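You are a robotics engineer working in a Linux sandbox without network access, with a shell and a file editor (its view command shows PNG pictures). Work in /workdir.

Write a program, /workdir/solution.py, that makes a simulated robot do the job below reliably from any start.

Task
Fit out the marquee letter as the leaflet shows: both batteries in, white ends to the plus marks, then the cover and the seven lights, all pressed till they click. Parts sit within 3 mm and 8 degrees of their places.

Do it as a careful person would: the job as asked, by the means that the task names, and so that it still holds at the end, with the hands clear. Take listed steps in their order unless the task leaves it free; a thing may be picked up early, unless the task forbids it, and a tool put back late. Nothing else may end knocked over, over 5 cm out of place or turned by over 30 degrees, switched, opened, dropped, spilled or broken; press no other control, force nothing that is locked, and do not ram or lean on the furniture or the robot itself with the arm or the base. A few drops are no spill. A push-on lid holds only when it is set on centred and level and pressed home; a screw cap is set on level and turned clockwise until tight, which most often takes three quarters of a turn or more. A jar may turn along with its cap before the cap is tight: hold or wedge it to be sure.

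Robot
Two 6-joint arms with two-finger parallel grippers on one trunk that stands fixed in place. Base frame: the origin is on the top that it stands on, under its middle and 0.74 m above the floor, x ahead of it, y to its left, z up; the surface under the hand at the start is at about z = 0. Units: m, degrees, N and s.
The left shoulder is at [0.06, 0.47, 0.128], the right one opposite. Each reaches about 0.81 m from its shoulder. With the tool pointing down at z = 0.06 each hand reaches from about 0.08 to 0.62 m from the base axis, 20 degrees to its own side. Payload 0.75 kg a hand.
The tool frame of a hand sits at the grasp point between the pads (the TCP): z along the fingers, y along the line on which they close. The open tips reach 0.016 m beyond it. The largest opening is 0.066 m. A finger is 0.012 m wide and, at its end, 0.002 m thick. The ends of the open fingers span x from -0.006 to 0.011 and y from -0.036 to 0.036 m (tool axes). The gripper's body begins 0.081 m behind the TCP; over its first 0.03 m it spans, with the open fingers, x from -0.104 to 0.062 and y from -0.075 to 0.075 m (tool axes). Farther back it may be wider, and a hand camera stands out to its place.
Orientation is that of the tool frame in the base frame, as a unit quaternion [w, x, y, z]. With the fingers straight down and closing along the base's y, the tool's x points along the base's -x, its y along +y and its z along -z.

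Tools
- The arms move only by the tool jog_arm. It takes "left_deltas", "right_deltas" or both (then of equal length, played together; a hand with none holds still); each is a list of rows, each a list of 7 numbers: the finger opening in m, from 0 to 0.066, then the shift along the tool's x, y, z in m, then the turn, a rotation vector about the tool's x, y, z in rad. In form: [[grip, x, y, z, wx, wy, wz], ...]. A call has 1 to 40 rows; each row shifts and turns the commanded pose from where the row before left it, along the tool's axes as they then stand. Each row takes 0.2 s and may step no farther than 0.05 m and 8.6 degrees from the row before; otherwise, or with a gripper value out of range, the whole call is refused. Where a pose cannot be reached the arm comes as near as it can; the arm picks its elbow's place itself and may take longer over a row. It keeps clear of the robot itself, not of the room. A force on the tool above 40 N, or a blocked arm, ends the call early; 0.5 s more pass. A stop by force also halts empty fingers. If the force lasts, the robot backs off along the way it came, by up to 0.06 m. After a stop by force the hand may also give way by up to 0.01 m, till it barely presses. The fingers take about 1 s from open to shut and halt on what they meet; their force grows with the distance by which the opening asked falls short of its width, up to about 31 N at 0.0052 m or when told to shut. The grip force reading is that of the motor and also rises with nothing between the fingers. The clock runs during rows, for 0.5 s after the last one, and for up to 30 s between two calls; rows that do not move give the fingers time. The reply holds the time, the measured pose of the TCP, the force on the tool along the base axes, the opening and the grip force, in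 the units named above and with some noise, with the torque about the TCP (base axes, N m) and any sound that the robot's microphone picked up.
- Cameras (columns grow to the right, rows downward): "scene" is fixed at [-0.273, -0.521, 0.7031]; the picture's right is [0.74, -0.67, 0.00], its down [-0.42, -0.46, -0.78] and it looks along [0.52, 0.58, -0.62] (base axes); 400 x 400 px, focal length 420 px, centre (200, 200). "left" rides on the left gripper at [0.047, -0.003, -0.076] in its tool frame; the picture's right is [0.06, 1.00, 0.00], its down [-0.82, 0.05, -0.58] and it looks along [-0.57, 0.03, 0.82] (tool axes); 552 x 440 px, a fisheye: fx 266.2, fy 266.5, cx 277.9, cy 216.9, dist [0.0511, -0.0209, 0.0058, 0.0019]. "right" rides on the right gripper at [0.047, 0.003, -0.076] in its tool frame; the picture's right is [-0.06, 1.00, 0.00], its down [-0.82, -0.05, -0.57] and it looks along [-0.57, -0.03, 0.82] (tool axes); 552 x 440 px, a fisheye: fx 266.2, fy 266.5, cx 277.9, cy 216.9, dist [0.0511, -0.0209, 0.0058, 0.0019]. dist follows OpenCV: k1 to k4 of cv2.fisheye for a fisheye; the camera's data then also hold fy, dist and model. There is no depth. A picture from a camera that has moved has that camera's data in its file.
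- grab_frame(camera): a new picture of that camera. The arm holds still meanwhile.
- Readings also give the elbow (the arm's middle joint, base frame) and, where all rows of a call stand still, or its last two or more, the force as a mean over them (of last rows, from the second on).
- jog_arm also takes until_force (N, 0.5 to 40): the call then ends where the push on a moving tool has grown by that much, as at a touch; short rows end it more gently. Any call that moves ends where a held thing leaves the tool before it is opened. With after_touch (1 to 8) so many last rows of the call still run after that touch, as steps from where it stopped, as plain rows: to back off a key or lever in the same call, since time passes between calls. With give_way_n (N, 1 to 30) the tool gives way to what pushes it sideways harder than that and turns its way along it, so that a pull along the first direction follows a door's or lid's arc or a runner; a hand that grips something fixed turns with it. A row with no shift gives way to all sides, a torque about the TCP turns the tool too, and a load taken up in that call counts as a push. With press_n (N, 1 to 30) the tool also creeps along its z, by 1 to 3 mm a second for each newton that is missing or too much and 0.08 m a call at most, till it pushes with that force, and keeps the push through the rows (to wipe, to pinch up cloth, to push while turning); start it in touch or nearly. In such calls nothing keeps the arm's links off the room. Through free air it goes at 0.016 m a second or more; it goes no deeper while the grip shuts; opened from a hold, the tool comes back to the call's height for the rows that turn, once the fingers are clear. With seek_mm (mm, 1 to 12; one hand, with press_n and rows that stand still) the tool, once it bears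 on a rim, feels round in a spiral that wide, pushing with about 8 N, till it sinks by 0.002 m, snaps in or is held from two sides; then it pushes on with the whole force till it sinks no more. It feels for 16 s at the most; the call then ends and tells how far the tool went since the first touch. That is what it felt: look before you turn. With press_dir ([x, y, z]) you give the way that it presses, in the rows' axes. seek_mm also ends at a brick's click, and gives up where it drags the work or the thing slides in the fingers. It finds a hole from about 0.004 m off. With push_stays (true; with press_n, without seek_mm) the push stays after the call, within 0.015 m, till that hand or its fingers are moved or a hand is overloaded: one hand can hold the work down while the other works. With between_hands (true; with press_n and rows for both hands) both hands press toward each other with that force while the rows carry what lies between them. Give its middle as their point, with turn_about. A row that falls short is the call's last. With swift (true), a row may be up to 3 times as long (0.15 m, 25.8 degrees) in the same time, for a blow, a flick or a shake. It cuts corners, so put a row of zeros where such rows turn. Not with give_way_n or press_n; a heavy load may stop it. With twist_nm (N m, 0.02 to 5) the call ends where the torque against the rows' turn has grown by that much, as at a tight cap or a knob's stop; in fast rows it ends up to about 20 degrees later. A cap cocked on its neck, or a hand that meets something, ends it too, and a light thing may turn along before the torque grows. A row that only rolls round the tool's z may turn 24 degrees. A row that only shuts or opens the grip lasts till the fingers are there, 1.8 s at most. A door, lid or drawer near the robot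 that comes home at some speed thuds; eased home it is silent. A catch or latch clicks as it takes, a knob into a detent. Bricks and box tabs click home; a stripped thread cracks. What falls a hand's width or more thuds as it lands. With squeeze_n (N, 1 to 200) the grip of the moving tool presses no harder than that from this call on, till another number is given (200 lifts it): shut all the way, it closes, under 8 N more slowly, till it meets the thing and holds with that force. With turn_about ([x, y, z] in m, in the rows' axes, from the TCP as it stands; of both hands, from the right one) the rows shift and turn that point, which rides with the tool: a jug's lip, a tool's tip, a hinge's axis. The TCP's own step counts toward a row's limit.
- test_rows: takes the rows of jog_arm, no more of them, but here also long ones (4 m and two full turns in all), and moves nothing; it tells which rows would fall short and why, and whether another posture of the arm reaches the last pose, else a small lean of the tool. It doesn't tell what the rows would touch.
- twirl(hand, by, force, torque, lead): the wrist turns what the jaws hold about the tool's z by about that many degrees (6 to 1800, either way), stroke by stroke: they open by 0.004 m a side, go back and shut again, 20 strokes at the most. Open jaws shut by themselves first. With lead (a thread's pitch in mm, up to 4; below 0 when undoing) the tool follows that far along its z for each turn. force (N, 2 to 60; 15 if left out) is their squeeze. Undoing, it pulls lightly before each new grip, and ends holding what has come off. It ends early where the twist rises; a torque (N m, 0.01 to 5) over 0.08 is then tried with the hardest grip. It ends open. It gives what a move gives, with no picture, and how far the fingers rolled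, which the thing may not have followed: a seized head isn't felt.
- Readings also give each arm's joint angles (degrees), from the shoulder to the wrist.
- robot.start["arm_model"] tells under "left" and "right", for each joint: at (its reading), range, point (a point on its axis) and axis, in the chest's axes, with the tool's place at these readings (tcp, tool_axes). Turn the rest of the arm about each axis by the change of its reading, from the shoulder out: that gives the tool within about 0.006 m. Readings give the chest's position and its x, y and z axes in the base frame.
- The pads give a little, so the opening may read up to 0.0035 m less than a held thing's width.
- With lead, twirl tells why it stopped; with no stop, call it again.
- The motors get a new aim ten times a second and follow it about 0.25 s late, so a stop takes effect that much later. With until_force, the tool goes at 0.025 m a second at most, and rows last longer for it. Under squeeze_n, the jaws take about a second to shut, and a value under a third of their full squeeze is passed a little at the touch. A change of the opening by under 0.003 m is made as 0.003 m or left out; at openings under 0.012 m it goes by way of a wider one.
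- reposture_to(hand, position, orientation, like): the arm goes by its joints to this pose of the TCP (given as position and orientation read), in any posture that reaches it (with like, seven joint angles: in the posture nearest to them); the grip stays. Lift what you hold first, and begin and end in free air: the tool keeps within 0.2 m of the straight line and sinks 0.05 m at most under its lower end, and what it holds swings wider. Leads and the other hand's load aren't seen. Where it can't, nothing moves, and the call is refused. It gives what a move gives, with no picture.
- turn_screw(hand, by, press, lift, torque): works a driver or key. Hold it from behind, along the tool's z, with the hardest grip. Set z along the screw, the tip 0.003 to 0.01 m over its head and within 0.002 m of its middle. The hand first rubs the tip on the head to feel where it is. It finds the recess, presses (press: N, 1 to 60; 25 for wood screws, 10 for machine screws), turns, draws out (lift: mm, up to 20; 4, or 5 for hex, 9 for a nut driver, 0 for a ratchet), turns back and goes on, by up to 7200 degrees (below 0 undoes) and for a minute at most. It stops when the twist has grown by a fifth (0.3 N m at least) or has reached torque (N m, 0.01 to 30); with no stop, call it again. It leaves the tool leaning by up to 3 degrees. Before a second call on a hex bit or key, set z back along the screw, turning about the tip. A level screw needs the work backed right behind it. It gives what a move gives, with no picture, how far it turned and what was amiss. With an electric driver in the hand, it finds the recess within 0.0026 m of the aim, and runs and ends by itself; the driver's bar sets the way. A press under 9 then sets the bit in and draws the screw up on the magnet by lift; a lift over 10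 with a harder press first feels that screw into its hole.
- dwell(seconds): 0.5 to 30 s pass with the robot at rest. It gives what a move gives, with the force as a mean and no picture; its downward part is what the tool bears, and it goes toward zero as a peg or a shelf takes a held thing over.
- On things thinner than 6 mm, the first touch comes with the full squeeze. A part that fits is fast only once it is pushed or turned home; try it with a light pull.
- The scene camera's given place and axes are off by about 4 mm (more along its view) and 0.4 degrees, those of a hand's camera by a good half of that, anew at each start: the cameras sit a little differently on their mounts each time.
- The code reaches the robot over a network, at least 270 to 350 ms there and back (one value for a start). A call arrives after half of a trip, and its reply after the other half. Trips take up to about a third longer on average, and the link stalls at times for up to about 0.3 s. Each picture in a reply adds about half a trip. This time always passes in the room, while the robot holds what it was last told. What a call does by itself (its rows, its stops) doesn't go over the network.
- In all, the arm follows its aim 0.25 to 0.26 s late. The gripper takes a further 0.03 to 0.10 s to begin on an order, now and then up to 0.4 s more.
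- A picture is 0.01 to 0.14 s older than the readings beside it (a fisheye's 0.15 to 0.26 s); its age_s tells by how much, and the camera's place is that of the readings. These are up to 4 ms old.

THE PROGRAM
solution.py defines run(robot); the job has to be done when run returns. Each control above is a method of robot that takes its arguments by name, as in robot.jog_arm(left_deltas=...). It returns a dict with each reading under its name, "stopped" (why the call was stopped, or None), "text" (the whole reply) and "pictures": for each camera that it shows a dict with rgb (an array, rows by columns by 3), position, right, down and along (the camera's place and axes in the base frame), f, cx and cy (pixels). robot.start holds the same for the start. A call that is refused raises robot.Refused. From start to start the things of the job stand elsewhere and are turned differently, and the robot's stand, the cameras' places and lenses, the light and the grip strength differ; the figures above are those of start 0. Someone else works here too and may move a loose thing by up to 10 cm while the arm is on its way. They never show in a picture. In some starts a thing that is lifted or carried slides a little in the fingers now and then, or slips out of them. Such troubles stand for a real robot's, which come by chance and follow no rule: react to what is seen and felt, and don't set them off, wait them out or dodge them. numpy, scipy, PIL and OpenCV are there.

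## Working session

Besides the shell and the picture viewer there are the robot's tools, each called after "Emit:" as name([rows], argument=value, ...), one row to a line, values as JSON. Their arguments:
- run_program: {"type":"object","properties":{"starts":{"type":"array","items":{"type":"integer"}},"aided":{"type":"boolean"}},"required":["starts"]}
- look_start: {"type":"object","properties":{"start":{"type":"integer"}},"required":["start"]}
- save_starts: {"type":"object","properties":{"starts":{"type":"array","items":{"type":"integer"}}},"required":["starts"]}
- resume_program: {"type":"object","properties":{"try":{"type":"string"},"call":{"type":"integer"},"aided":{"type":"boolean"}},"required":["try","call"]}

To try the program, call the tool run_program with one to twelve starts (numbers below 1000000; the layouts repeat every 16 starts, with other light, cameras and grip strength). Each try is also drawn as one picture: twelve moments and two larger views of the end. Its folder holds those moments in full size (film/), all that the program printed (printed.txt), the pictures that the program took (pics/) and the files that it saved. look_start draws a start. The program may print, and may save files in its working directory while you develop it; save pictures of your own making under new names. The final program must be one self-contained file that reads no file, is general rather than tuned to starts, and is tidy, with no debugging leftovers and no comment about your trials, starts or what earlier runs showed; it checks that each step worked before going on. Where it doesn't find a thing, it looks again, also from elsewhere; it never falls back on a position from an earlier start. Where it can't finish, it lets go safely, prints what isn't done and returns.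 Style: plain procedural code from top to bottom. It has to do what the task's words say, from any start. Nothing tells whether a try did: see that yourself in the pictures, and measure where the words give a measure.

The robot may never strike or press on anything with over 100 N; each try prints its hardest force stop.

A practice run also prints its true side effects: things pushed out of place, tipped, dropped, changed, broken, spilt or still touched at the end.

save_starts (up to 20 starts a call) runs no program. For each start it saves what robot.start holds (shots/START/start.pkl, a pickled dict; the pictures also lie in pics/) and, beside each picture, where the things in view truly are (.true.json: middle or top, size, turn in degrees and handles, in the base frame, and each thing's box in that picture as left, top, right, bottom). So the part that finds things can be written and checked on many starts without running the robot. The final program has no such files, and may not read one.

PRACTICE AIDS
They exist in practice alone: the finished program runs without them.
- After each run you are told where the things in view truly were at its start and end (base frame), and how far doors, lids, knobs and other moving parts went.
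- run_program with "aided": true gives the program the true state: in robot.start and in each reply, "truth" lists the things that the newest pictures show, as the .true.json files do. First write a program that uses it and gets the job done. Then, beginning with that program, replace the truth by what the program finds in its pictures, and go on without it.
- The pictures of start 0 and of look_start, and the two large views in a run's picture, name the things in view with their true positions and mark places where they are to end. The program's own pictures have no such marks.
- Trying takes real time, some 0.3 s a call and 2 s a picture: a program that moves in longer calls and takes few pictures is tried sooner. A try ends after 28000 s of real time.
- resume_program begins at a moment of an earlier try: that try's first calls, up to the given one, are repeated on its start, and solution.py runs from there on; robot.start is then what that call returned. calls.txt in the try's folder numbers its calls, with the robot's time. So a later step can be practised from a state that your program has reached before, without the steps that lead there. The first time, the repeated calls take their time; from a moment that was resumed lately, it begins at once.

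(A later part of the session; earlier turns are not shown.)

```bash
cd /workdir && cat src/70_handle.py src/80_run.py
```

```text
# ---------------------------------------------------------------- handling a part

def without(parts, part):
    return [other for other in parts if other is not part]


def see_in_hand(part, twist=0.012):
    """Measure how the held part, which may have twisted by that much, sits in the fingers.

    Gives the picture and how well the part's outline fits.
    """
    view = look(part.hand)
    shots = [(view, inverse(true_tool(view)) @ true_camera(view))]
    frame, quality = fit_part(part.kind, part.in_hand, shots, np.r_[0.0015, 0.001, 0.0015, 0.04, twist, 0.04], shaded=True)
    note('in hand %.2f' % quality, moved(frame, part.in_hand), keep=(view, shots[0][1], part.kind, frame, part.in_hand, S.robot.truth, S.letter))  #dev
    if quality < 0.75:
        guesses = [nudged(part.in_hand, np.array([x, 0, z, 0, angle, 0])) for angle in (0, 0.25, -0.25)
                   for x, z in ((0, 0), (0.004, 0), (-0.004, 0), (0, 0.004))]
        fits = [fit_part(part.kind, guess, shots, np.r_[0.003, 0.001, 0.003, 0.04, 0.2, 0.04], shaded=True) for guess in guesses]
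        # A fit must not win merely by hiding some of the part from view.
        length = max(outline_length(part.kind, frame, *shots[0]), 1)
        merits = [fit[1] * min(1.0, outline_length(part.kind, fit[0], *shots[0]) / length) for fit in fits]
        if max(merits) > quality + 0.15:
            frame, quality = fits[np.argmax(merits)]
            note('SLID %.2f' % quality, moved(frame, part.in_hand))  #dev
    if quality > 0.4:
        part.in_hand = frame
    return view, quality


def see_lying(hand, part, shift, yaw):
    """Fit a part anew that may have shifted and swung by that much; gives how well its outline fits."""
    view = look(hand)
    frame, quality = fit_part(part.kind, part.frame, [(view, true_camera(view))], np.r_[[shift] * 3, 0.015, 0.015, yaw], shaded=True)
    note('refit %.2f' % quality, moved(frame, part.frame), keep=(view, true_camera(view), part.kind, frame))  #dev
    part.frame = frame
    return quality


def come_to(plan):
    """Check that the plan's part is still there and bring the open fingers round it; gives the way back."""
    hand, part, name = plan.hand, plan.part, NAMES[plan.part.kind]
    hold, away = inverse(part.frame) @ plan.tool, -plan.tool[:3, 2] * 0.05
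    S.tried.append(plan.tool)
    park(other_hand(hand))
    S.opening[hand] = plan.opening
    travel(hand, shifted(plan.tool, away))
    if see_lying(hand, part, 0.0012, 0.05) < 0.45:
        raise Trouble("the %s is not where it was seen" % name)
    if norm(approach(hand, part.frame @ hold, away * 0.8)) > 0.004:
        back_off(hand, away)
        raise Trouble("the fingers did not get round the %s" % name)
    return away


def rake(parts):
    """Drag one of the parts out into the open with a fingertip."""
    plan = min(map(plan_rake, parts), key=lambda plan: plan.cost)
    if plan.cost == np.inf:
        raise Trouble("no %s can be reached" % NAMES[parts[0].kind])
    note('===== rake', plan.hand, 'cost %.1f' % plan.cost, fmt(plan.way, 1, 2), 'call', S.robot.n)  #dev
    come_to(plan)
    back_off(plan.hand, plan.way * RAKE)
    back_off(plan.hand, Z * 0.05)


def take(grasp):
    """Grip the part, lift it and see how it sits in the fingers."""
    hand, part, name = grasp.hand, grasp.part, NAMES[grasp.part.kind]
    away = come_to(grasp)
    part.hand, part.in_hand = hand, inverse(true_pose(hand)) @ part.frame
    part.grip = set_fingers(hand, 0.0)
    note('grip %.1f' % (part.grip * 1000))  #dev
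    if not -0.0045 < part.grip - width_of(part.kind, grasp.in_hand) < 0.003:
        set_fingers(hand, grasp.opening)
        back_off(hand, away)
        raise Trouble("the fingers missed the %s" % name)
    part.in_hand[1, 3] = grasp.in_hand[1, 3]
    S.held, S.parts = part, without(S.parts, part)
    back_off(hand, Z * 0.05)
    if see_in_hand(part)[1] < 0.4:
        raise Trouble("the %s cannot be made out in the fingers" % name)


def release(spare):
    """Open the fingers a little and draw them away from the part."""
    part, S.held = S.held, None
    tool = true_pose(part.hand)
    part.frame = tool @ part.in_hand
    S.parts.append(part)
    set_fingers(part.hand, width_of(part.kind, part.in_hand) + spare)
    back_off(part.hand, -tool[:3, 2] * 0.05)


def lay_down(target):
    """Lay the held part on the board, so that it can be taken for the target in a better way."""
    part = S.held
    for tilt in rad([0, 25, -25, 50, -50, 75]):
        tool = plan_rest(part, target, tilt)
        if tool is not None:
            break
    else:
        raise Trouble("there is no room to lay the %s down" % NAMES[part.kind])
    travel(part.hand, shifted(tool, Z * 0.035))
    approach(part.hand, tool, Z * 0.03)
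    release(0.008)
    if see_lying(part.hand, part, 0.002, 0.15) < 0.6:
        raise Trouble("the %s did not stay where it was laid" % NAMES[part.kind])


def let_go(target):
    """Put the held part down in any case: on a free place if there is one, else on what is below it."""
    try:
        lay_down(target)
    except Trouble as trouble:
        print(trouble)
    if S.held:
        hand = S.held.hand
        balls = part_balls(S.held.kind, true_pose(hand) @ S.held.in_hand)
        height = min(ball[2] - ball[3] - ground(ball[:3]) for ball in balls)
        play(hand, straight(read_pose(hand), shifted(read_pose(hand), -Z * max(height, 0)), 0.005), until_force=12)
        release(0.008)


def misfit(kind, frame, target):
    """How far a part is beside its place, how far above it, and by what angle it is turned from it."""
    offset = frame[:3, 3] - target[:3, 3]
    angle = np.arccos(np.clip(frame[:3, 2] @ target[:3, 2], -1, 1))
    if kind == "cover":
        angle = max(angle, np.arccos(min(1.0, abs(frame[:3, 0] @ target[:3, 0]))))
    return norm(offset[:2]), offset[2], angle


def is_started(part, target):
    """Whether the part lies in the mouth of its place, so that a push from above takes it home."""
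    beside, above, angle = misfit(part.kind, part.frame, target)
    if part.kind == "cover":
        return beside < 0.0025 and above < 0.003 and angle < rad(3.5)
    return beside < 0.003 and above < 0.007 and angle < rad(12)


def looks_seated(job, views):
    """Whether the pictures show the job's part in its place."""
    target = S.letter @ job.spot
    shots = best_shots(views, target[:3, 3], 3, 0.004)
    if not shots:
        return False
    frame, quality = fit_part(job.kind, target, shots, np.repeat((0.002, 0.05), 3), shaded=True)
    beside, above, angle = misfit(job.kind, frame, target)
    note('seated %.2f' % quality, fmt((beside, above), 1000), '%.0f' % np.degrees(angle), keep=(*shots[0], job.kind, frame))  #dev
    return quality > 0.35 and beside < 0.004 and above < 0.003 and angle < rad(8)


def place_seen(view, spot):
    """Where a part's place is, by this picture if it shows the letter well enough."""
    if sight_letter(view, true_camera(view), (7, 4, 3, 2)):
        seen = true_camera(view) @ inverse(S.sightings[-1].seen_from) @ spot
        note('local', moved(seen, S.letter @ spot))  #dev
        return shifted(S.letter @ spot, np.clip((seen - S.letter @ spot)[:3, 3], -0.0012, 0.0012))
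    note('no sighting')  #dev
    return S.letter @ spot


def push_in(hand, kind, tool, target):
    """Bring the part's lowest point to just above its place and, if it gets there, push."""
    gap = {"battery": 0.0075, "cover": 0.007}.get(kind, 0.011)
    tip = place(inverse(tool) @ target, Z * STEM_END * (kind in LIGHTS))
    left = approach(hand, shifted(tool, Z * gap), Z * (0.035 - gap), tip)
    if norm(left[:2]) < 0.003:
        push_down(hand, gap - left[2])


def has_snapped():
    return S.sounds[-1:] == ["snap"]


def set_in(spot):
    """Set the held part in its place and push it till it snaps; if it only gets started, leave it there.

    What the camera judges least well is the distance, so further tries go a little nearer and farther.
    """
    part, hand = S.held, S.held.hand
    for farther in (0.0, 0.0, 0.002, -0.002):
        tool = way_to_put(hand, part, part.in_hand, S.letter @ spot)[1]
        if tool is None:
            break
        # From a little to the side, the cover hides the box, which is as dark as itself.
        travel(hand, shifted(tool, Z * 0.037 + tool[:3, 0] * 0.018 * (part.kind == "cover")))
        view, quality = see_in_hand(part)
        target = place_seen(view, spot)
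        tool = way_to_put(hand, part, part.in_hand, target, alike(tools_for(part.kind, target, part.in_hand), tool))[1]
        note('put', None if tool is None else fmt(np.degrees(joints(hand, tool)), 1, 0) + ' z ' + fmt(tool[:3, 2], 1, 2))  #dev
        if tool is None or quality < 0.4:
            continue
        offset = unit((tool[:3, :3] @ -CAMERA) * [1, 1, 0]) * farther
        push_in(hand, part.kind, shifted(tool, offset), shifted(target, offset))
        if not has_snapped():
            see_in_hand(part, 0.05)
        part.frame = true_pose(hand) @ part.in_hand
        if has_snapped() or is_started(part, target):
            release(0.003)
            return
        back_off(hand, Z * 0.03)
    lay_down(S.letter @ spot)


def press_home(job):
    """Push the part in the job's place home with the fingertips; tells whether they came to rest on it."""
    kind, part = job.kind, SimpleNamespace(frame=S.letter @ job.spot)
    opening, depth = 0.006, 0.016 + {"battery": 0.0063, "cover": HANDLE_TOP}.get(kind, 0.01)
    axes = {"battery": [swing(Z, X), swing(Z, -X)], "cover": [UPRIGHT]}.get(kind, [np.eye(3)])
    tools = np.concatenate([tools_for(kind, part.frame, pose([0.0015, 0, depth], turn(Y * rad(pitch)) @ turned))
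                            for turned in axes for pitch in (0, -10, 10)])
    ways = {hand: best_tool(hand, tools, strain(hand, tools, True) + 100 * (1 + tools[:, 2, 2]), opening, room_rods(part), -0.001)
            for hand in HANDS}
    hand = min(HANDS, key=lambda side: ways[side][0])
    tool = ways[hand][1]
    if tool is None:
        raise Trouble("no hand can press on the %s" % NAMES[kind])
    note('===== press', hand, 'call', S.robot.n)  #dev
    park(other_hand(hand))
    S.opening[hand] = opening
    travel(hand, shifted(tool, Z * 0.045))
    target = place_seen(look(hand), job.spot)
    tool = shifted(tool, (target - part.frame)[:3, 3])
    push_in(hand, kind, tool, target)
    rests = abs(true_pose(hand)[2, 3] - tool[2, 3]) < 0.004
    back_off(hand, Z * 0.05)
    return rests


# ---------------------------------------------------------------- the job

def list_jobs():
    """What goes where, in the leaflet's order; a spot is the part's frame in the letter's frame."""
    listed = [("battery", pose([BOX_X + x, 0, 0.048], swing(Z, -Y))) for x in (-0.012, 0.012)]
    listed.append(("cover", pose([BOX_X, 0, BOX_TOP + 0.003], turn(Z * np.pi / 2))))
    listed += [(kind, pose([x, y, SOCKET_TOP + COLLAR_END + 0.0009], UPRIGHT)) for kind, x, y in SOCKETS]
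    return [SimpleNamespace(kind=kind, spot=spot, done=False, sounds=[], presses=0) for kind, spot in listed]


def begin(robot):
    S.robot, S.reply, S.sounds, S.jobs = robot, robot.start, [], list_jobs()
    S.letter, S.sightings, S.calibrated = None, [], []
    S.parts, S.held, S.tried, S.surveys, S.surveyed = [], None, [], 0, False
    chest = pose(robot.start["chest position"], np.array(robot.start["chest axes"]).T)
    S.shoulder = {hand: place(chest, robot.start["arm_model"][hand]["point"][1]) for hand in HANDS}
    S.mount = {hand: inverse(read_pose(hand)) @ read_camera(robot.start["pictures"][hand]) for hand in HANDS}
    S.errors = {hand: np.zeros(len(ARM_SPREAD)) for hand in HANDS}
    S.opening = {hand: WIDEST for hand in HANDS}
    S.slack = {hand: np.zeros(6) for hand in HANDS}


def bring(job, parts, dearest):
    """Take a part that is in the way, else the handiest, and set it in or lay it down anew; gives the hand that did it."""
    target = S.letter @ job.spot
    on_letter = [part for part in parts if ground(part.frame[:3, 3]) >= FACE_TOP]
    if on_letter and plan_grasp(on_letter, None, np.inf):
        parts = on_letter
    direct = plan_grasp(parts, target, dearest)
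    grasp = direct or plan_grasp(parts, None, np.inf)
    if grasp is None:
        if job.kind != "cover":
            rake(parts)
        raise Trouble("no %s could be gripped where it lay" % NAMES[job.kind])
    note('=====', job.kind, grasp.hand, 'cost %.1f' % grasp.cost, 'direct' if direct else 'RELAY', 'call', S.robot.n)  #dev
    take(grasp)
    if direct:
        set_in(job.spot)
    else:
        lay_down(target)
    return grasp.hand


def try_job(job, dearest):
    """One try at a job: it is done once its part has snapped in and is seen or felt in its place."""
    target = S.letter @ job.spot
    parts = [part for part in S.parts if part.kind == job.kind]
    if has_snapped() or (job.presses < 2 and any(is_started(part, target) for part in parts)):
        job.presses += 1
        in_place = press_home(job)
        if has_snapped() and not in_place:
            S.sounds.clear()
            raise Trouble("the %s is not in its place" % NAMES[job.kind])
    elif parts:
        job.presses = 0
        hand = bring(job, parts, dearest)
        in_place = has_snapped() and looks_seated(job, [look(hand)])
    else:
        raise Trouble("no %s is to be seen" % NAMES[job.kind])
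    job.done = in_place and has_snapped()
    if job.done:
        S.parts = [part for part in S.parts if norm(part.frame[:3, 3] - target[:3, 3]) > 0.012]
    elif S.sounds[-1:] == ["pop"] and job.presses == 0:
        raise Trouble("a part was heard to come loose")


def do_job(job):
    """Try till the job is done, looking the table over anew after any trouble."""
    S.sounds = job.sounds
    for attempt in range(10):
        try:
            if not S.surveyed:
                survey()
            try_job(job, GOOD_COST + attempt)
        except Trouble as trouble:
            print(trouble)
            S.surveyed = False
            if S.held:
                let_go(S.letter @ job.spot)
        if job.done:
            return
    raise Trouble("the %s would not go in" % NAMES[job.kind])


def inspect():
    """Look at the finished letter; a part that is not seen in its place, or may have come loose, is not done."""
    park("left")
    S.opening["right"] = WIDEST
    views = look_at("right", place(S.letter, [(0.04, -0.04, FACE_TOP), (0.04, 0.04, FACE_TOP), (-0.06, 0, FACE_TOP)]), 0.2)
    loosened = any("pop" in job.sounds for job in S.jobs)
    for job in S.jobs:
        if job.kind != "battery" and (loosened or not looks_seated(job, views)):
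            job.done = False


def finish():
    """Let go, take both hands clear and tell what is not done."""
    for hand in HANDS:
        try:
            if S.held:
                let_go(S.letter @ next(job.spot for job in S.jobs if not job.done))
            park(hand)
        except (Trouble, S.robot.Refused) as trouble:
            print(trouble)
    missing = [NAMES[job.kind] for job in S.jobs if not job.done]
    print("not fitted: " + ", ".join(missing) if missing else "all parts are fitted")


def run(robot):
    begin(robot)
    try:
        for job in S.jobs:
            do_job(job)
        inspect()
        for job in S.jobs:
            if not job.done:
                do_job(job)
    except (Trouble, robot.Refused) as trouble:
        print(trouble)
    finish()
```

```bash
cd /workdir && cat src/40_room.py && sed -n 1,112p src/50_find.py
```

```text
# ---------------------------------------------------------------- keeping clear

# Blocks in the letter's frame: x from, x to, y from, y to, top.
BLOCKS = [(-0.134, 0.136, -0.3, 0.3, BOARD_TOP), (-0.072, 0.002, -0.267, -0.135, 0.023),
          (-0.117, -0.049, -0.092, 0.092, FACE_TOP), (0.012, 0.056, -0.03, 0.03, FACE_TOP),
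          (-0.049, 0.117, 0.03, 0.076, FACE_TOP), (-0.049, 0.117, -0.076, -0.03, FACE_TOP),
          (-0.029, 0.041, 0.076, 0.097, 0.023), (-0.029, 0.041, -0.097, -0.076, 0.023),
          (0.117, 0.127, 0.036, 0.07, 0.023), (0.117, 0.127, -0.07, -0.036, 0.023),
          (-0.127, -0.117, -0.085, 0.085, 0.023)]
BLOCKS += [(BOX_X + x - 0.0015, BOX_X + x + 0.0015, -0.034, 0.034, BOX_TOP) for x in (-0.0275, 0.0275)]
BLOCKS += [(BOX_X - 0.029, BOX_X + 0.029, y - 0.004, y + 0.004, BOX_TOP) for y in (-0.03, 0.03)]
BLOCKS += [(x - 0.0105, x + 0.0105, y - 0.003, y + 0.003, 0.023) for x in (-0.024, -0.069) for y in (0.168, 0.202)]
BLOCKS += [(x - 0.003, x + 0.003, 0.165, 0.205, 0.015) for x in (-0.024, -0.069)]
RACK_HOLES = [(-0.013, -0.167 - 0.034 * i) for i in range(3)] + [(-0.057, -0.15 - 0.034 * i) for i in range(4)]
LEAFLET_FOOT, LEAFLET_LEAN, LEAFLET_TOP = 0.145, rad(27), 0.27
FAR = 0.08


def ground(point):
    """The height of what lies under a point."""
    x, y, _ = place(inverse(S.letter), point)
    return max([0.0] + [top for x0, x1, y0, y1, top in BLOCKS if x0 <= x <= x1 and y0 <= y <= y1])


def part_rods(kind, frame):
    """A part as rods with round ends: two points and a radius."""
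    if kind == "battery":
        rods = [(-Z * 0.019, Z * 0.019, 0.008)]
    elif kind == "cover":
        rods = [(np.array([-0.03, y, -0.003]), np.array([0.03, y, -0.003]), 0.006) for y in np.linspace(-0.025, 0.025, 6)]
        rods.append((np.array([-0.01, 0, 0.006]), np.array([0.01, 0, 0.006]), 0.008))
    else:
        rods = [(Z * 0, Z * 0, GLOBE), (Z * 0.009, Z * 0.014, COLLAR), (Z * 0.018, Z * (STEM_END - STEM), STEM)]
    return [(place(frame, a), place(frame, b), radius) for a, b, radius in rods]


def part_balls(kind, frame):
    """A part as balls: rows of x, y, z and radius."""
    return np.array([[*point, radius] for a, b, radius in part_rods(kind, frame)
                     for point in np.linspace(a, b, int(norm(b - a) / 0.009) + 2)])


def hand_balls(opening):
    """The hand as balls in the tool's frame, with more to spare the farther from the fingertips."""
    balls = []
    for side in (-1, 1):
        for z in (0.0155, 0.012, 0.008, 0.003, -0.003, -0.01, -0.017, -0.024, -0.031):
            low, high, thick = (np.interp(-z, [-row[0] for row in FINGER], [row[i] for row in FINGER]) for i in (1, 2, 3))
            corners = [(x, y) for x in np.linspace(low + 0.0005, high - 0.0005, 3) for y in (0, thick - 0.001)]
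            flanks = [(x, y) for x in (low, high) for y in np.linspace(0, thick - 0.001, int(thick / 0.007) + 2)[1:-1]]
            balls += [(x, side * (opening / 2 + 0.0008 + y), z, 0.0005 + 0.06 * (0.016 - z)) for x, y in corners + flanks]
        balls += [(0, side * (opening / 2 + y), z, 0.022) for y in (0.02, 0.032) for z in (-0.05, -0.07)]
    balls += [(x, y, -0.098, 0.022) for x in (-0.045, -0.015, 0.015) for y in np.linspace(-0.06, 0.06, 6)]
    balls += [(x, y, -0.11, 0.026) for x in (-0.085, -0.06) for y in (-0.015, 0.015)]
    balls += [(0.047, y, z, 0.02) for y in (-0.006, 0.006) for z in (-0.084, -0.1)]
    balls += [(0, 0, z, 0.05) for z in (-0.14, -0.17, -0.2)]
    return np.array(balls)


def rod_distance(points, a, b):
    along = b - a
    share = np.clip(((points - a) * along).sum(-1) / ((along * along).sum(-1) + 1e-12), 0, 1)
    return norm(points - a - share[..., None] * along, axis=-1)


def elbows(hand, q):
    upper = q[..., 1] + ELBOW_OFFSET
    return S.shoulder[hand] + UPPER_ARM * np.stack([np.sin(upper) * np.cos(q[..., 0]), np.sin(upper) * np.sin(q[..., 0]),
                                                    np.cos(upper)], -1)


def other_arm(hand):
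    other = other_hand(hand)
    tool = true_pose(other)
    elbow, wrist = elbows(other, joints(other, tool)), place(tool, -Z * HAND_LENGTH)
    return [(S.shoulder[other], elbow, 0.07), (elbow, wrist, 0.07), (wrist, place(tool, -Z * 0.08), 0.13)]


def room_distance(points, rods):
    """How far each point is from the table, the blocks and the rods, up to FAR."""
    distance = np.minimum(points[:, 2], FAR)
    low, high = points.min(0) - FAR, points.max(0) + FAR
    if S.letter is not None:
        local = place(inverse(S.letter), points)
        sheet = (LEAFLET_FOOT - local[:, 0]) * np.cos(LEAFLET_LEAN) + local[:, 2] * np.sin(LEAFLET_LEAN)
        distance = np.minimum(distance, np.maximum(sheet, local[:, 2] - LEAFLET_TOP))
        near = np.flatnonzero(local[:, 2] < BOX_TOP + FAR)
        x, y, z = local[near].T
        for x0, x1, y0, y1, top in BLOCKS:
            gaps = np.stack([np.maximum(x0 - x, x - x1), np.maximum(y0 - y, y - y1), z - top])
            distance[near] = np.minimum(distance[near], norm(np.maximum(gaps, 0), axis=0) + np.minimum(gaps.max(0), 0))
    for a, b, radius in rods:
        if (np.maximum(a, b) + radius > low).all() and (np.minimum(a, b) - radius < high).all():
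            near = np.flatnonzero(points[:, 2] < max(a[2], b[2]) + radius + FAR)
            distance[near] = np.minimum(distance[near], rod_distance(points[near], a, b) - radius)
    return distance


def fitted_parts():
    return [SimpleNamespace(kind=job.kind, frame=S.letter @ job.spot) for job in S.jobs if job.done]


def room_rods(but=None):
    """The trunk, the arms' feet, the sockets, and the parts but one."""
    rods = [(Z * 0.0, Z * 0.04, 0.058), (Z * 0.04, np.array([-0.12, 0, 0.6]), 0.04)]
    for shoulder in S.shoulder.values():
        foot = shoulder * [1, 1, 0]
        rods += [(foot, shoulder, 0.093), (foot - Z * 0.14, foot - Z * 0.14, 0.19)]
    for part in S.parts + fitted_parts():
        if but is None or norm(part.frame[:3, 3] - but.frame[:3, 3]) > 0.008:
            rods += part_rods(part.kind, part.frame)
    if S.letter is not None:
        rods += [(place(S.letter, [x, y, 0.03]), place(S.letter, [x, y, 0.038]), 0.0095) for _, x, y in SOCKETS]
    return rods


def clearance(hand, tools, balls, rods, margin=0.0):
    """For a stack of tool poses, the least gap between the arm and the room; below 0 with a joint past its margin."""
    q = joints(hand, tools)
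    gaps = np.full(len(tools), -1.0)
    usable = np.flatnonzero(joint_margin(q) > margin)
    if len(usable):
        tools, elbow = tools[usable], elbows(hand, q[usable])[:, None]
        points = np.einsum("nij,mj->nmi", tools[:, :3, :3], balls[:, :3]) + tools[:, None, :3, 3]
        own = (rod_distance(points, S.shoulder[hand], elbow) - 0.04 - balls[:, 3]).min(1)
        wrist = (tools[:, :3, 3] - tools[:, :3, 2] * HAND_LENGTH)[:, None]
        points = np.concatenate([points, wrist + (elbow - wrist) * np.linspace(0.2, 1, 5)[:, None]], 1)
        distance = room_distance(points.reshape(-1, 3), rods).reshape(len(tools), -1)
        gaps[usable] = np.minimum(own, (distance - np.r_[balls[:, 3], [0.05] * 5]).min(1))
    return gaps


def carried_balls(hand):
    if S.held is not None and S.held.hand == hand:
        return np.vstack([hand_balls(S.opening[hand]), part_balls(S.held.kind, S.held.in_hand)])
    return hand_balls(S.opening[hand])


def by_joints(hand, start, end):
    """Tool poses from one pose to another with all joints turning evenly."""
    first, last = joints(hand, start), joints(hand, end)
    count = int(max(abs(last - first).max() / 0.11, 1))
    while True:
        path = [chain(hand, first + (last - first) * i / count)[0] for i in range(count + 1)]
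        if all(norm(step[:3]) < 0.03 and norm(step[3:]) < 0.125 for step in map(difference, path, path[1:])):
            return path[1:]
        count += 1 + count // 8


def route(hand, goal):
    """A clear way to the goal, as true tool poses: direct, over raised points or by a high one."""
    start, balls, rods = true_pose(hand), carried_balls(hand), room_rods() + other_arm(hand)
    margin = min(0.0, joint_margin(joints(hand, start)) - rad(1))
    ends = clearance(hand, np.array([start, goal]), balls, rods, margin)
    ways = [[start, goal]]
    for rise in (0.04, 0.08, 0.13):
        ways += [[start, shifted(start, Z * rise), goal], [start, shifted(goal, Z * rise), goal],
                 [start, shifted(start, Z * rise), shifted(goal, Z * rise), goal]]
    for rise in (0.0, 0.05):
        for share in (0.5, 0.0, 1.0):
            waist, roll = (joints(hand, start) * (1 - share) + joints(hand, goal) * share)[[0, 5]]
            for posture in ((0, 80, 0, 100), (-25, 105, 0, 100), (10, 55, 0, 105)):
                high = chain(hand, np.r_[waist, rad(posture), roll])[0]
                ways.append([start, shifted(start, Z * rise), high, shifted(goal, Z * rise), goal])
    for wanted in (0.015, 0.006):
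        for way in ways:
            path = [frame for a, b in zip(way, way[1:]) for frame in by_joints(hand, a, b)]
            points = np.array([frame[:3, 3] for frame in path])
            needed = np.minimum(wanted, np.minimum(*(gap - 0.002 + 0.15 * norm(points - end[:3, 3], axis=1)
                                                     for gap, end in zip(ends, (start, goal)))))
            if (clearance(hand, np.array(path), balls, rods, margin) > needed).all():
                return path
    return None


def travel(hand, goal, rest=3):
    for _ in range(2):
        path = route(hand, goal)
        if path is None:
            raise Trouble("no clear way for the %s hand" % hand)
        readings = [reading_for(hand, frame) for frame in path]
        if not play(hand, straight(read_pose(hand), readings[0], 0.035) + readings[1:], rest):
            return
        back_off(hand, Z * 0.02)
    raise Trouble("the %s hand was stopped on its way" % hand)


def side_of(hand):
    return 1 if hand == "left" else -1


def park(hand):
    goal = pose([0.27, 0.47 * side_of(hand), 0.24], downward(0))
    if norm(true_pose(hand)[:3, 3] - goal[:3, 3]) > 0.03:
        travel(hand, goal, rest=0)


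def viewpoints(hand, target, distances, pitches, rolls=(0,)):
    """Clear tool poses from which the hand's camera has the target just beyond the fingertips."""
    tools = np.array([pose(target - axes @ (CAMERA + distance * np.array([-0.3, 0, 0.95])), axes)
                      for axes in (downward(yaw, pitch, roll) for yaw in range(0, 360, 20) for pitch in pitches for roll in rolls)
                      for distance in distances])
    tools = tools[joint_margin(joints(hand, tools)) > rad(6)]
    if not len(tools):
        return tools
    return tools[clearance(hand, tools, carried_balls(hand), room_rods() + other_arm(hand)) > 0.02]


# ---------------------------------------------------------------- finding the parts

def colour_mask(view, kind):
    hsv = cv2.cvtColor(cv2.GaussianBlur(view.rgb.astype(np.float32), (3, 3), 0.7) / 255, cv2.COLOR_RGB2HSV)
    low, high, saturation = {"yellow": (39, 68, 0.52), "green": (110, 152, 0.42), "blue": (212, 236, 0.47),
                             "battery": (255, 302, 0.32)}[kind]
    in_shade = 3 * (hsv[..., 1] > saturation + 0.1)
    mask = (hsv[..., 0] > low - in_shade) & (hsv[..., 0] < high) & (hsv[..., 1] > saturation) & (hsv[..., 2] > 0.14)
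    return cv2.morphologyEx(mask.astype(np.uint8), cv2.MORPH_CLOSE, np.ones((3, 3), np.uint8))


def on_level(eye, sight, height):
    return eye + sight * ((height - eye[..., 2:]) / np.minimum(sight[..., 2:], -0.05))


def in_work_area(points):
    """The table between the robot and the leaflet."""
    inside = (points[..., 0] > -0.03) & (abs(points[..., 1]) < 0.55) & (place(inverse(S.letter), points)[..., 0] < LEAFLET_FOOT + 0.015)
    for foot, radius in ((np.zeros(3), 0.05), (S.shoulder["left"], 0.115), (S.shoulder["right"], 0.115)):
        inside &= norm((points - foot)[..., :2], axis=-1) > radius
    return inside


def discs(patch, kind):
    """Middles and radii, in pixels, of the round things that a patch of colour may show, whole or as a crescent."""
    depth = cv2.distanceTransform(cv2.morphologyEx(patch, cv2.MORPH_CLOSE, np.ones((5, 5), np.uint8)), cv2.DIST_L2, 5)
    pixels, found = np.argwhere(patch)[:, ::-1].astype(np.float32), []
    if kind == "battery":
        return [(pixels.mean(0), depth.max())]
    while depth.max() > 2:
        row, column = np.unravel_index(depth.argmax(), depth.shape)
        radius = depth[row, column]
        found.append((pixels[norm(pixels - (column, row), axis=1) < 1.35 * radius + 1].mean(0), radius))
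        cv2.circle(depth, (int(column), int(row)), int(1.5 * radius), 0, -1)
    middle, radius = cv2.minEnclosingCircle(pixels)
    is_crescent = radius ** 2 < len(pixels) and all(inner < 0.6 * radius for _, inner in found)
    return found + [(np.array(middle), radius)] * int(is_crescent)


def blobs(view, kind):
    """Lines of sight to the patches of a part's colour that are about its size."""
    camera = true_camera(view)
    labels = cv2.connectedComponents(colour_mask(view, kind))[1]
    found = []
    for label in np.flatnonzero(np.bincount(labels.ravel())[1:] >= 25) + 1:
        for middle, radius in discs((labels == label).astype(np.uint8), kind):
            sight = rays(view, camera, middle)
            point = on_level(camera[:3, 3], sight, 0.02)
            size = radius / view.focal[0] * norm(point - camera[:3, 3]) / (CELL if kind == "battery" else GLOBE)
            if 0.6 < size < 1.6 and sight[2] < -0.4 and in_work_area(point):
                found.append(SimpleNamespace(view=view, eye=camera[:3, 3], sight=sight))
    return found


def crossing(lines, height, doubt):
    """The point nearest to the lines of sight, and about at the given height."""
    normal, pull = np.outer(Z, Z) / doubt ** 2, Z * height / doubt ** 2
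    for line in lines:
        across = (np.eye(3) - np.outer(line.sight, line.sight)) / 0.002 ** 2
        normal, pull = normal + across, pull + across @ line.eye
    return np.linalg.solve(normal, pull)


def gather(lines):
    """Group lines of sight that meet in one place, the best supported first."""
    groups = []
    while lines:
        eyes, sights = np.array([line.eye for line in lines]), np.array([line.sight for line in lines])
        points = np.concatenate([on_level(eyes, sights, height) for height in (0.02, 0.01, 0.03, 0.042, 0.053, 0.064)])
        misses = norm(np.cross(points[:, None] - eyes, sights), axis=-1)
        best = np.argmax(np.maximum(0, 1 - (misses / 0.008) ** 2).sum(1) - 0.2 * abs(points[:, 2] - 0.02) / 0.04)
        group = [line for line, miss in zip(lines, misses[best]) if miss < 0.008]
        lines = [line for line, miss in zip(lines, misses[best]) if miss >= 0.008]
        groups.append((crossing(group, points[best, 2], 0.01), group))
    return groups


def heading_scores(kind, anchor, directions, shots):
    """How well a part's white end shows in each direction from the middle of its coloured body."""
    stations, flanks = ((0.0125, 0.016, 0.021, 0.025), (0.0095, 0.0095, 0.0065, 0.0065))
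    if kind == "battery":
        stations, flanks = (0.021, 0.025, 0.029), (0.0095,) * 3
    scores = np.zeros(len(directions))
    for view, camera in shots:
        white, eye = channel(view.rgb, "white"), camera[:3, 3]
        spine = anchor + directions[:, None] * np.array(stations)[:, None]
        aside = unit(np.cross(directions, eye - anchor))[:, None] * np.array(flanks)[:, None]
        middle, left, right = (sample(white, project(view, camera, spine + offset)) for offset in (0, aside, -aside))
        gain = np.clip((2 * middle - left - right - abs(left - right) / 2) / (middle + 20), -0.6, 0.6)
        gain *= ~(behind_ball(spine, anchor, GLOBE, eye) | hidden(view, project(view, camera, spine)))
        scores += gain.mean(1)
        if kind == "battery":
            body = anchor + directions[:, None] * np.array([-0.014, -0.007, 0.007, 0.014])[:, None]
            scores += sample(colour_mask(view, kind), project(view, camera, body)).mean(1)
    return scores


def standing_in(point, holes, height):
    """The index of the hole in which a light with its globe at this point stands, if any."""
    local = place(inverse(S.letter), point)
    for index, (x, y) in enumerate(holes):
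        if np.hypot(local[0] - x, local[1] - y) < 0.006 and -0.006 < local[2] - height - COLLAR_END < 0.011:
            return index
    return None


UPRIGHT = np.diag([1.0, -1.0, -1.0])
LOOSELY = np.r_[[0.006] * 3, [0.3] * 3]
```

```bash
cd /workdir && sed -n 180,272p src/50_find.py && cat src/60_plan.py && cat dev/t_reg.py dev/use.sh dev/xd.py dev/build.py
```

```text
def find_cover(views):
    """The grey plate of the cover's size on the table or the board, else on the letter."""
    cell = 0.002
    u, v = (np.indices((61, 61)) - 30) * cell
    for on_letter, height in ((False, BOARD_TOP), (True, SOCKET_TOP)):
        cells = table_cells(cell) + Z * (height + PLATE_TOP)
        over_letter = (abs(place(inverse(S.letter), cells)[..., :2]) < (0.13, 0.09)).all(-1)
        grey, scores = grey_map(views, cells), []
        for yaw in rad(np.arange(0, 180, 6)):
            beyond = np.maximum(abs(u * np.cos(yaw) + v * np.sin(yaw)) - PLATE[0], abs(v * np.cos(yaw) - u * np.sin(yaw)) - PLATE[1])
            inside, outside = beyond < 0, (beyond > 0.001) & (beyond < 0.012)
            scores.append(cv2.filter2D(grey, -1, (inside / inside.sum() - outside / outside.sum()).astype(np.float32)))
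        scores = np.array(scores) * (in_work_area(cells) & (over_letter == on_letter))
        heading, row, column = np.unravel_index(scores.argmax(), scores.shape)
        shots = best_shots(views, cells[row, column], 4, 0.03)
        if scores.max() > 0.5 and shots:
            frame, quality = fit_cover(pose(cells[row, column], turn(Z * rad(6 * heading))), shots)
            note('cover?', fmt(frame[:3, 3], 1000, 0), '%.2f %.2f' % (scores.max(), quality))  #dev
            if (quality > 0.4 and frame[2, 3] > FACE_TOP + 0.004) if on_letter else quality > 0.6:
                return [SimpleNamespace(kind="cover", frame=frame, merit=quality)]
    return []


def find_parts(kind, views):
    found = sorted(find_cover(views) if kind == "cover" else find_rods(kind, views), key=lambda part: -part.merit)
    kept = []
    for part in found:
        if all(norm(part.frame[:3, 3] - other.frame[:3, 3]) > 0.012 for other in kept + fitted_parts() if other.kind == kind):
            kept.append(part)
    return kept


def meet_letter(hand):
    """Find the letter with this hand's camera, then see it from many postures to learn the arm's errors."""
    side = side_of(hand)
    for x, y, yaw in ((0.24, 0.08, -30), (0.24, 0.2, -80), (0.2, 0.0, -60), (0.3, 0.1, -120), (0.22, 0.3, -60)):
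        travel(hand, pose([x, y * side, 0.25], downward(yaw * side, -12)))
        view = look(hand)
        guess = spot_letter(view)
        if guess is not None and not (S.sightings and guess[:3, 0] @ S.letter[:3, 0] < 0.9):
            S.letter = S.letter if S.sightings else guess
            if sight_letter(view, S.letter @ inverse(guess) @ true_camera(view), (20, 12, 7, 4, 3, 2)):
                break
    else:
        raise Trouble("the %s camera does not find the letter" % hand)
    views = [view]
    tools = viewpoints(hand, place(S.letter, [0, 0, FACE_TOP]), (0.2, 0.27, 0.34), (-25, -5, 20, 40), (-20, 0, 20))
    tools = tools[tools[:, 2, 3] > 0.12]
    postures = joints(hand, tools) * [3, 1.5, 1.5, 1, 1, 0.4]
    novelty = norm(postures - joints(hand, view.reading) * [3, 1.5, 1.5, 1, 1, 0.4], axis=1)
    while len(views) < 9 and novelty.any():
        best = novelty.argmax()
        novelty = np.minimum(novelty, norm(postures - postures[best], axis=1))
        if route(hand, tools[best]) is not None:
            travel(hand, tools[best])
            view = look(hand)
            sight_letter(view, true_camera(view), (30, 20, 12, 7, 4, 3, 2)[min(len(views) - 1, 2):])
            views.append(view)
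    return views


def look_at(hand, targets, distance):
    """A picture of each target from high above it; those that show the letter teach the arm's errors too."""
    views = []
    for target in targets:
        tools = viewpoints(hand, target, (distance,), (-20, -5, 10))
        if len(tools):
            effort = abs(joints(hand, tools) - joints(hand, read_pose(hand))).sum(1) * 0.15 - tools[:, 2, 3] * 30
            tool = next((tool for tool in tools[np.argsort(effort)[:4]] if route(hand, tool)), None)
            if tool is not None:
                travel(hand, tool)
                views.append(look(hand))
                sight_letter(views[-1], true_camera(views[-1]))
    return views


def survey():
    """Look over the whole table with both hands, each time from somewhat other places, and find the parts."""
    targets = np.array([(0.37, 0.17, 0), (0.33, 0.33, 0), (0.21, 0.33, 0), (0.23, 0.2, 0), (0.1, 0.2, 0)])
    if S.surveys:
        targets = np.vstack([targets, (0.17, 0.04, 0), (0.33, 0.03, 0)]) + turn(Z * 2.4 * S.surveys) @ X * 0.04
    views = []
    for hand in HANDS[::-1]:
        park(other_hand(hand))
        S.opening[hand] = WIDEST
        if hand not in S.calibrated:
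            views += meet_letter(hand)
            S.calibrated.append(hand)
        views += look_at(hand, targets * [1, side_of(hand), 1] + Z * BOARD_TOP, (0.28, 0.28, 0.22)[S.surveys % 3])
    S.parts = [part for kind in NAMES if any(job.kind == kind and not job.done for job in S.jobs) for part in find_parts(kind, views)]
    S.surveys, S.surveyed = S.surveys + 1, True
    note('survey', [(part.kind[:3], fmt(part.frame[:3, 3], 1000, 0)) for part in S.parts])  #dev
    note_views(views)  #dev


# ---------------------------------------------------------------- planning a grasp

GOOD_COST = 5.0
RAKE = 0.025
GRIPPER_CORNERS = np.array([(-0.1, 0, -0.11), (0.06, 0, -0.1), (0, -0.07, -0.1), (0, 0.07, -0.1)])


def width_of(kind, in_hand):
    if kind == "cover":
        return 2 * HANDLE[1]
    if abs(in_hand[1, 2]) > 0.8:
        return 2 * CELL_HALF if kind == "battery" else GLOBE + STEM_END
    return 2 * (CELL if kind == "battery" else GLOBE)


def holds(kind):
    """Ways to hold a part: its frame in the tool's frame, and how badly each suits carrying and pushing."""
    if kind == "cover":
        return [(pose([0.0015, 0, 0.012], turn(Y * rad(180 + pitch))) @ pose(-Z * 0.007), 0.0, abs(pitch) / 15)
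                for pitch in (0, -10, 10, -20, 20, -35, 35)]
    if kind == "battery":
        across = [(pose([0.0015, 0, 0.0125], turn(Y * rad(end + pitch))) @ pose(Z * shift), abs(shift) * 50, abs(pitch) / 10 + abs(shift) * 100)
                  for end in (90, -90) for pitch in (0, -10, 10, -20, 20, -35, 35) for shift in (0, -0.008, 0.008, -0.016, 0.016)]
        return across + [(pose([x, 0, 0.011], swing(Z, side * Y)), 4, 9) for side in (-1, 1) for x in (0.0015, -0.002, 0.005)]
    across = [(pose([0.0015, 0, depth], turn(Y * rad(pitch)) @ turn(X * rad(skew))), abs(skew) / 10 + (depth - 0.01) * 300,
               max(0, abs(pitch - 42) - 4) / 15 * (pitch > 0) + (3 + abs(pitch) / 30) * (pitch <= 0) + 9 * (abs(pitch) > 65 or abs(skew) > 12))
              for pitch in (42, 35, 49, 28, 56, 63, 77, 92, 107, 135, 160, 20, 10, 0, -20, -35, -45, -55, -65, -77, -92, -107, -135, -160)
              for skew in (0, -12, 12, -25, 25) for depth in (0.01, 0.0125)]
    return across + [(pose([x, side * 0.0085, 0.008], turn(X * side * rad(80))), 5, 9) for side in (-1, 1) for x in (0.0015, -0.002, 0.005)]


def tools_for(kind, frame, in_hand):
    """The tool poses that have the part at this frame, whichever way it is spun about its own axis."""
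    angles = rad(np.arange(0, 360, 180 if kind == "cover" else 5 if kind == "battery" else 10))
    spins = np.tile(np.eye(4), (len(angles), 1, 1))
    spins[:, :3, :3] = Rotation.from_rotvec(angles[:, None] * Z).as_matrix()
    return frame @ spins @ inverse(in_hand)


def strain(hand, tools, pushing):
    """How awkward each pose is: near a joint's stop or the arm's own foot, lopsided, or twisting the forearm in a push."""
    q = joints(hand, tools)
    margin = joint_margin(q)
    cost = 3 * np.exp(-margin / rad(7)) + (tools[:, 2, 1] / 0.25) ** 2 * (not pushing)
    corners = np.einsum("nij,mj->nmi", tools[:, :3, :3], GRIPPER_CORNERS) + tools[:, None, :3, 3]
    cost += np.clip((0.142 - rod_distance(corners, S.shoulder[hand] * [1, 1, 0], S.shoulder[hand]).min(1)) * 500, 0, 5)
    if pushing:
        outward = np.c_[np.cos(q[:, 0]), np.sin(q[:, 0])]
        cost += 4 * (tools[:, 0, 2] * outward[:, 1] - tools[:, 1, 2] * outward[:, 0]) ** 2
    return np.where((margin > rad(3)) & (tools[:, 2, 2] < -0.35) & (cost < 9), cost, np.inf)


def best_tool(hand, tools, cost, opening, rods, least):
    """Of these poses, the cheapest with room to come in, to work and to go out again."""
    usable = np.flatnonzero(np.isfinite(cost))
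    tools, cost = tools[usable], cost[usable]
    if not len(tools):
        return np.inf, None
    stages = np.tile(tools, (6, 1, 1, 1))
    for stage, (back, up) in zip(stages, ((0, 0), (0, 0.008), (0.015, 0), (0.05, 0), (0, 0.025), (0, 0.05))):
        stage[:, :3, 3] += Z * up - tools[:, :3, 2] * back
    gaps = clearance(hand, stages.reshape(-1, 4, 4), hand_balls(opening), rods).reshape(6, -1)
    cost = cost + 3 * np.exp(-np.maximum(gaps[1:].min(0), 0) / 0.003) + np.exp(-np.maximum(gaps[0] - least, 0) / 0.001)
    cost[gaps.min(0) < least] = np.inf
    return cost.min(), tools[cost.argmin()]


def alike(tools, tool):
    """Which of the poses are turned by less than 13 degrees from the one."""
    return np.einsum("nij,ij->n", tools[:, :3, :3], tool[:3, :3]) > 2.95


def way_to_take(hand, part, in_hand):
    """Cost, tool pose and finger opening for taking the part with this hold."""
    tools = tools_for(part.kind, part.frame, in_hand)
    cost, rods = strain(hand, tools, False), room_rods(part)
    for tried in S.tried:
        cost += 2.5 * (alike(tools, tried) & (norm(tools[:, :3, 3] - tried[:3, 3], axis=1) < 0.008))
    for spare, dislike in ((0.012, 0), (0.006, 1.5)):
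        opening = width_of(part.kind, in_hand) + spare
        total, tool = best_tool(hand, tools, cost + dislike, opening, rods, 0.0)
        if total < np.inf:
            break
    return total, tool, opening


def way_to_put(hand, part, in_hand, target, spins=slice(None)):
    """Cost and tool pose for setting the part at the target with this hold."""
    tools = tools_for(part.kind, target, in_hand)[spins]
    return best_tool(hand, tools, strain(hand, tools, True), width_of(part.kind, in_hand) + 0.003, room_rods(part),
                     -0.003 if part.kind == "battery" else 0.0)


def plan_grasp(parts, target, dearest):
    """The best way to take one of the parts such that it can be pushed in at the target, if one is given."""
    options = []
    for hand in HANDS:
        for in_hand, loose, weak in holds(parts[0].kind):
            dislike = loose if target is None else loose + weak
            if dislike < dearest:
                putting = 0 if target is None else strain(hand, tools_for(parts[0].kind, target, in_hand), True).min()
                options += [(dislike + putting + strain(hand, tools_for(part.kind, part.frame, in_hand), False).min(),
                             dislike, part, hand, in_hand) for part in parts if dislike + putting < dearest]
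    best = None
    for least, dislike, part, hand, in_hand in sorted(options, key=lambda option: option[0]):
        if least + 0.7 * (best is not None) >= dearest:
            break
        cost, tool, opening = way_to_take(hand, part, in_hand)
        cost += dislike
        if cost < dearest and target is not None:
            cost += way_to_put(hand, part, in_hand, target)[0]
        if cost < dearest:
            dearest, best = cost, SimpleNamespace(cost=cost, part=part, hand=hand, in_hand=in_hand, tool=tool, opening=opening)
    return best


def plan_rake(part):
    """A tool pose with one fingertip behind a round part that is hemmed in, and the way to drag it clear."""
    middle, radius, opening = part.frame[:3, 3], CELL if part.kind == "battery" else GLOBE, 0.03
    rods, balls, best = room_rods(part), part_balls(part.kind, part.frame), SimpleNamespace(cost=np.inf)
    for heading in range(0, 360, 15):
        way = turn(Z * rad(heading)) @ X
        gaps = [(room_distance(balls[:, :3] + Z * 0.004 + way * far, rods) - balls[:, 3]).min() for far in (0, 0.005, 0.012, RAKE)]
        if abs(way @ part.frame[:3, 2]) > 0.5 or min(gaps) < gaps[0] - 0.0005:
            continue
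        tools, dislikes = [], []
        for side, pitch, roll, rise in product((-1, 1), (0, -15, 15, -30, 30), (0, -12, 12, -22, 22), rad([10, 25, 38, 50])):
            axes = downward(heading + 90 * side, pitch, roll)
            tip = middle - way * (radius * np.cos(rise) + 0.0005) + Z * radius * np.sin(rise)
            tools.append(pose(tip - axes @ [0.0015, side * opening / 2, 0.016], axes))
            dislikes.append(6 * rise + abs(pitch) / 30 - 300 * room_distance(middle[None] + way * RAKE + Z * 0.012, rods)[0])
        tools = np.array(tools)
        for hand in HANDS:
            free = np.minimum(*(clearance(hand, pose(way * far) @ tools, hand_balls(opening), rods) for far in (RAKE / 2, RAKE))) > 0
            cost, tool = best_tool(hand, tools[free], (strain(hand, tools, True) + dislikes)[free], opening, rods, 0.0)
            if cost < best.cost:
                best = SimpleNamespace(cost=cost, part=part, hand=hand, tool=tool, opening=opening, way=way)
    return best


def resting_frames(part, tilt):
    """Places on the board, clear of everything, where the part could lie with this tilt, in every heading."""
    spots = place(S.letter, [(x, y, BOARD_TOP) for x in np.linspace(-0.09, 0.09, 7) for y in np.linspace(-0.255, 0.255, 18)])
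    room = room_distance(spots + Z * 0.05, room_rods(part))
    flat = [max(ground(spot + reach * np.array([np.cos(a), np.sin(a), 0])) for a in np.arange(12) * np.pi / 6 for reach in (0.015, 0.03, 0.043))
            for spot in spots]
    axes = turn(Y * (tilt + {"battery": np.pi / 2, "cover": 0.0}.get(part.kind, np.pi / 2 - LIGHT_SLOPE)))
    height = max(radius - z for _, _, z, radius in part_balls(part.kind, pose(axes=axes))) - 0.001 * (part.kind not in LIGHTS)
    return [pose(spot + Z * height, turn(Z * yaw) @ axes) for spot, gap, top in zip(spots, room, flat)
            if gap > 0.045 and top <= BOARD_TOP for yaw in rad(np.arange(0, 360, 30))]


def plan_rest(part, target, tilt):
    """A tool pose that lays the held part down where it can well be taken for the target."""
    frames, kind, options = resting_frames(part, tilt), part.kind, []
    if not frames:
        return None
    usual = [in_hand for in_hand, loose, weak in holds(kind) if loose + weak < 0.01]
    for hand in HANDS:
        for in_hand in usual:
            putting = strain(hand, tools_for(kind, target, in_hand), True).min()
            options.append([putting + strain(hand, tools_for(kind, frame, in_hand), False).min() for frame in frames])
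    least = np.min(options, 0) + [strain(part.hand, tools_for(kind, frame, part.in_hand), False).min() for frame in frames]
    best, dearest = None, np.inf
    for index in np.argsort(least)[:40]:
        if least[index] + 2.5 >= dearest:
            break
        tools = tools_for(kind, frames[index], part.in_hand)
        cost, tool = best_tool(part.hand, tools, strain(part.hand, tools, False), width_of(kind, part.in_hand) + 0.008, room_rods(part), -0.001)
        if cost < dearest:
            grasp = plan_grasp([SimpleNamespace(kind=kind, frame=frames[index])], target, GOOD_COST)
            cost += grasp.cost if grasp else 20
            if cost < dearest:
                best, dearest = tool, cost
    note('rest', len(frames), dearest)  #dev
    return best
from off import *
import glob,time
NS['note']=lambda *a,**k:None
def surveys(run): return ['survey%d.pkl'%i for i in sorted(int(f.split('survey')[1][:-4]) for f in glob.glob('/workdir/runs/%s/survey*'%run))]
n=0
for pat in sys.argv[1:]:
  for run in sorted(glob.glob('/workdir/runs/'+pat)):
    run=run.split('/')[-1]
    for f in surveys(run):
        V=restore(run,f); old=S.parts; n+=1
        new=[part for kind in NAMES if any(job.kind == kind and not job.done for job in S.jobs) for part in find_parts(kind, V)]
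        out=[]
        for a,b,tag in ((new,old,'+'),(old,new,'-')):
            for p in a:
                m=[q for q in b if q.kind==p.kind and norm(q.frame[:3,3]-p.frame[:3,3])<.003 and q.frame[:3,2]@p.frame[:3,2]>.98]
                if not m: out.append('%s%s %s z%s m%.2f'%(tag,p.kind[:3],fmt(p.frame[:3,3],1000,0),fmt(p.frame[:3,2],1,1),p.merit))
        if out: print(run[-2:],f[6:-4],' ; '.join(out),flush=True)
print(n,'surveys')
#!/bin/bash
# make solution.py a logging wrapper round src/*.py plus an optional extra file
cat > /workdir/solution.py <<EOT
import sys; sys.path.insert(0,'/workdir/dev')
import harness
def run(robot):
    out=open('out.txt','w',buffering=1); sys.stdout=out
    ns=harness.load(''.join(open('/workdir/dev/'+f).read() for f in '$*'.split()))
    ns['run'](harness.Logger(robot))
EOT
import random
class Dropper:
    """practice only: opens the fingers in mid-carry to exercise the recovery"""
    def __init__(s,r):
        s._r=r; s.rng=random.Random(str(r.start['left_position'])); s.count=0
    def __getattr__(s,n): return getattr(s._r,n)
    def jog_arm(s,**kw):
        h='left' if 'left_deltas' in kw else 'right'; rows=kw[h+'_deltas']
        moving=[r for r in rows if any(r[1:])]
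        if S.held and S.held.hand==h and rows[0][0]==0 and len(moving)>=6 and s.count<7 and s.rng.random()<(0.42 if len(moving)>9 else 0.1):
            s.count+=1
            k=s.rng.randint(len(moving)//3,len(moving)); z=[0.]*6
            s._r.jog_arm(**{h+'_deltas':rows[:k]+[[0.]+z]})
            r=s._r.jog_arm(**{h+'_deltas':[[0.03]+z]*3+[[0.]+z]*3})
            print('DROP',S.held.kind,fmt(r[h+'_position'],1000,0),'call',s._r.n)
            return dict(r,stopped='emulated')
        return s._r.jog_arm(**kw)
_run2=run
def run(robot): _run2(Dropper(robot))
import glob,re
lines=[l for f in sorted(glob.glob('/workdir/src/[0-9]*.py')) for l in open(f) if not l.rstrip().endswith('#dev')]
open('/workdir/solution.py','w').write(''.join(lines)); compile(''.join(lines),'solution.py','exec'); print(len(lines),'lines')
```

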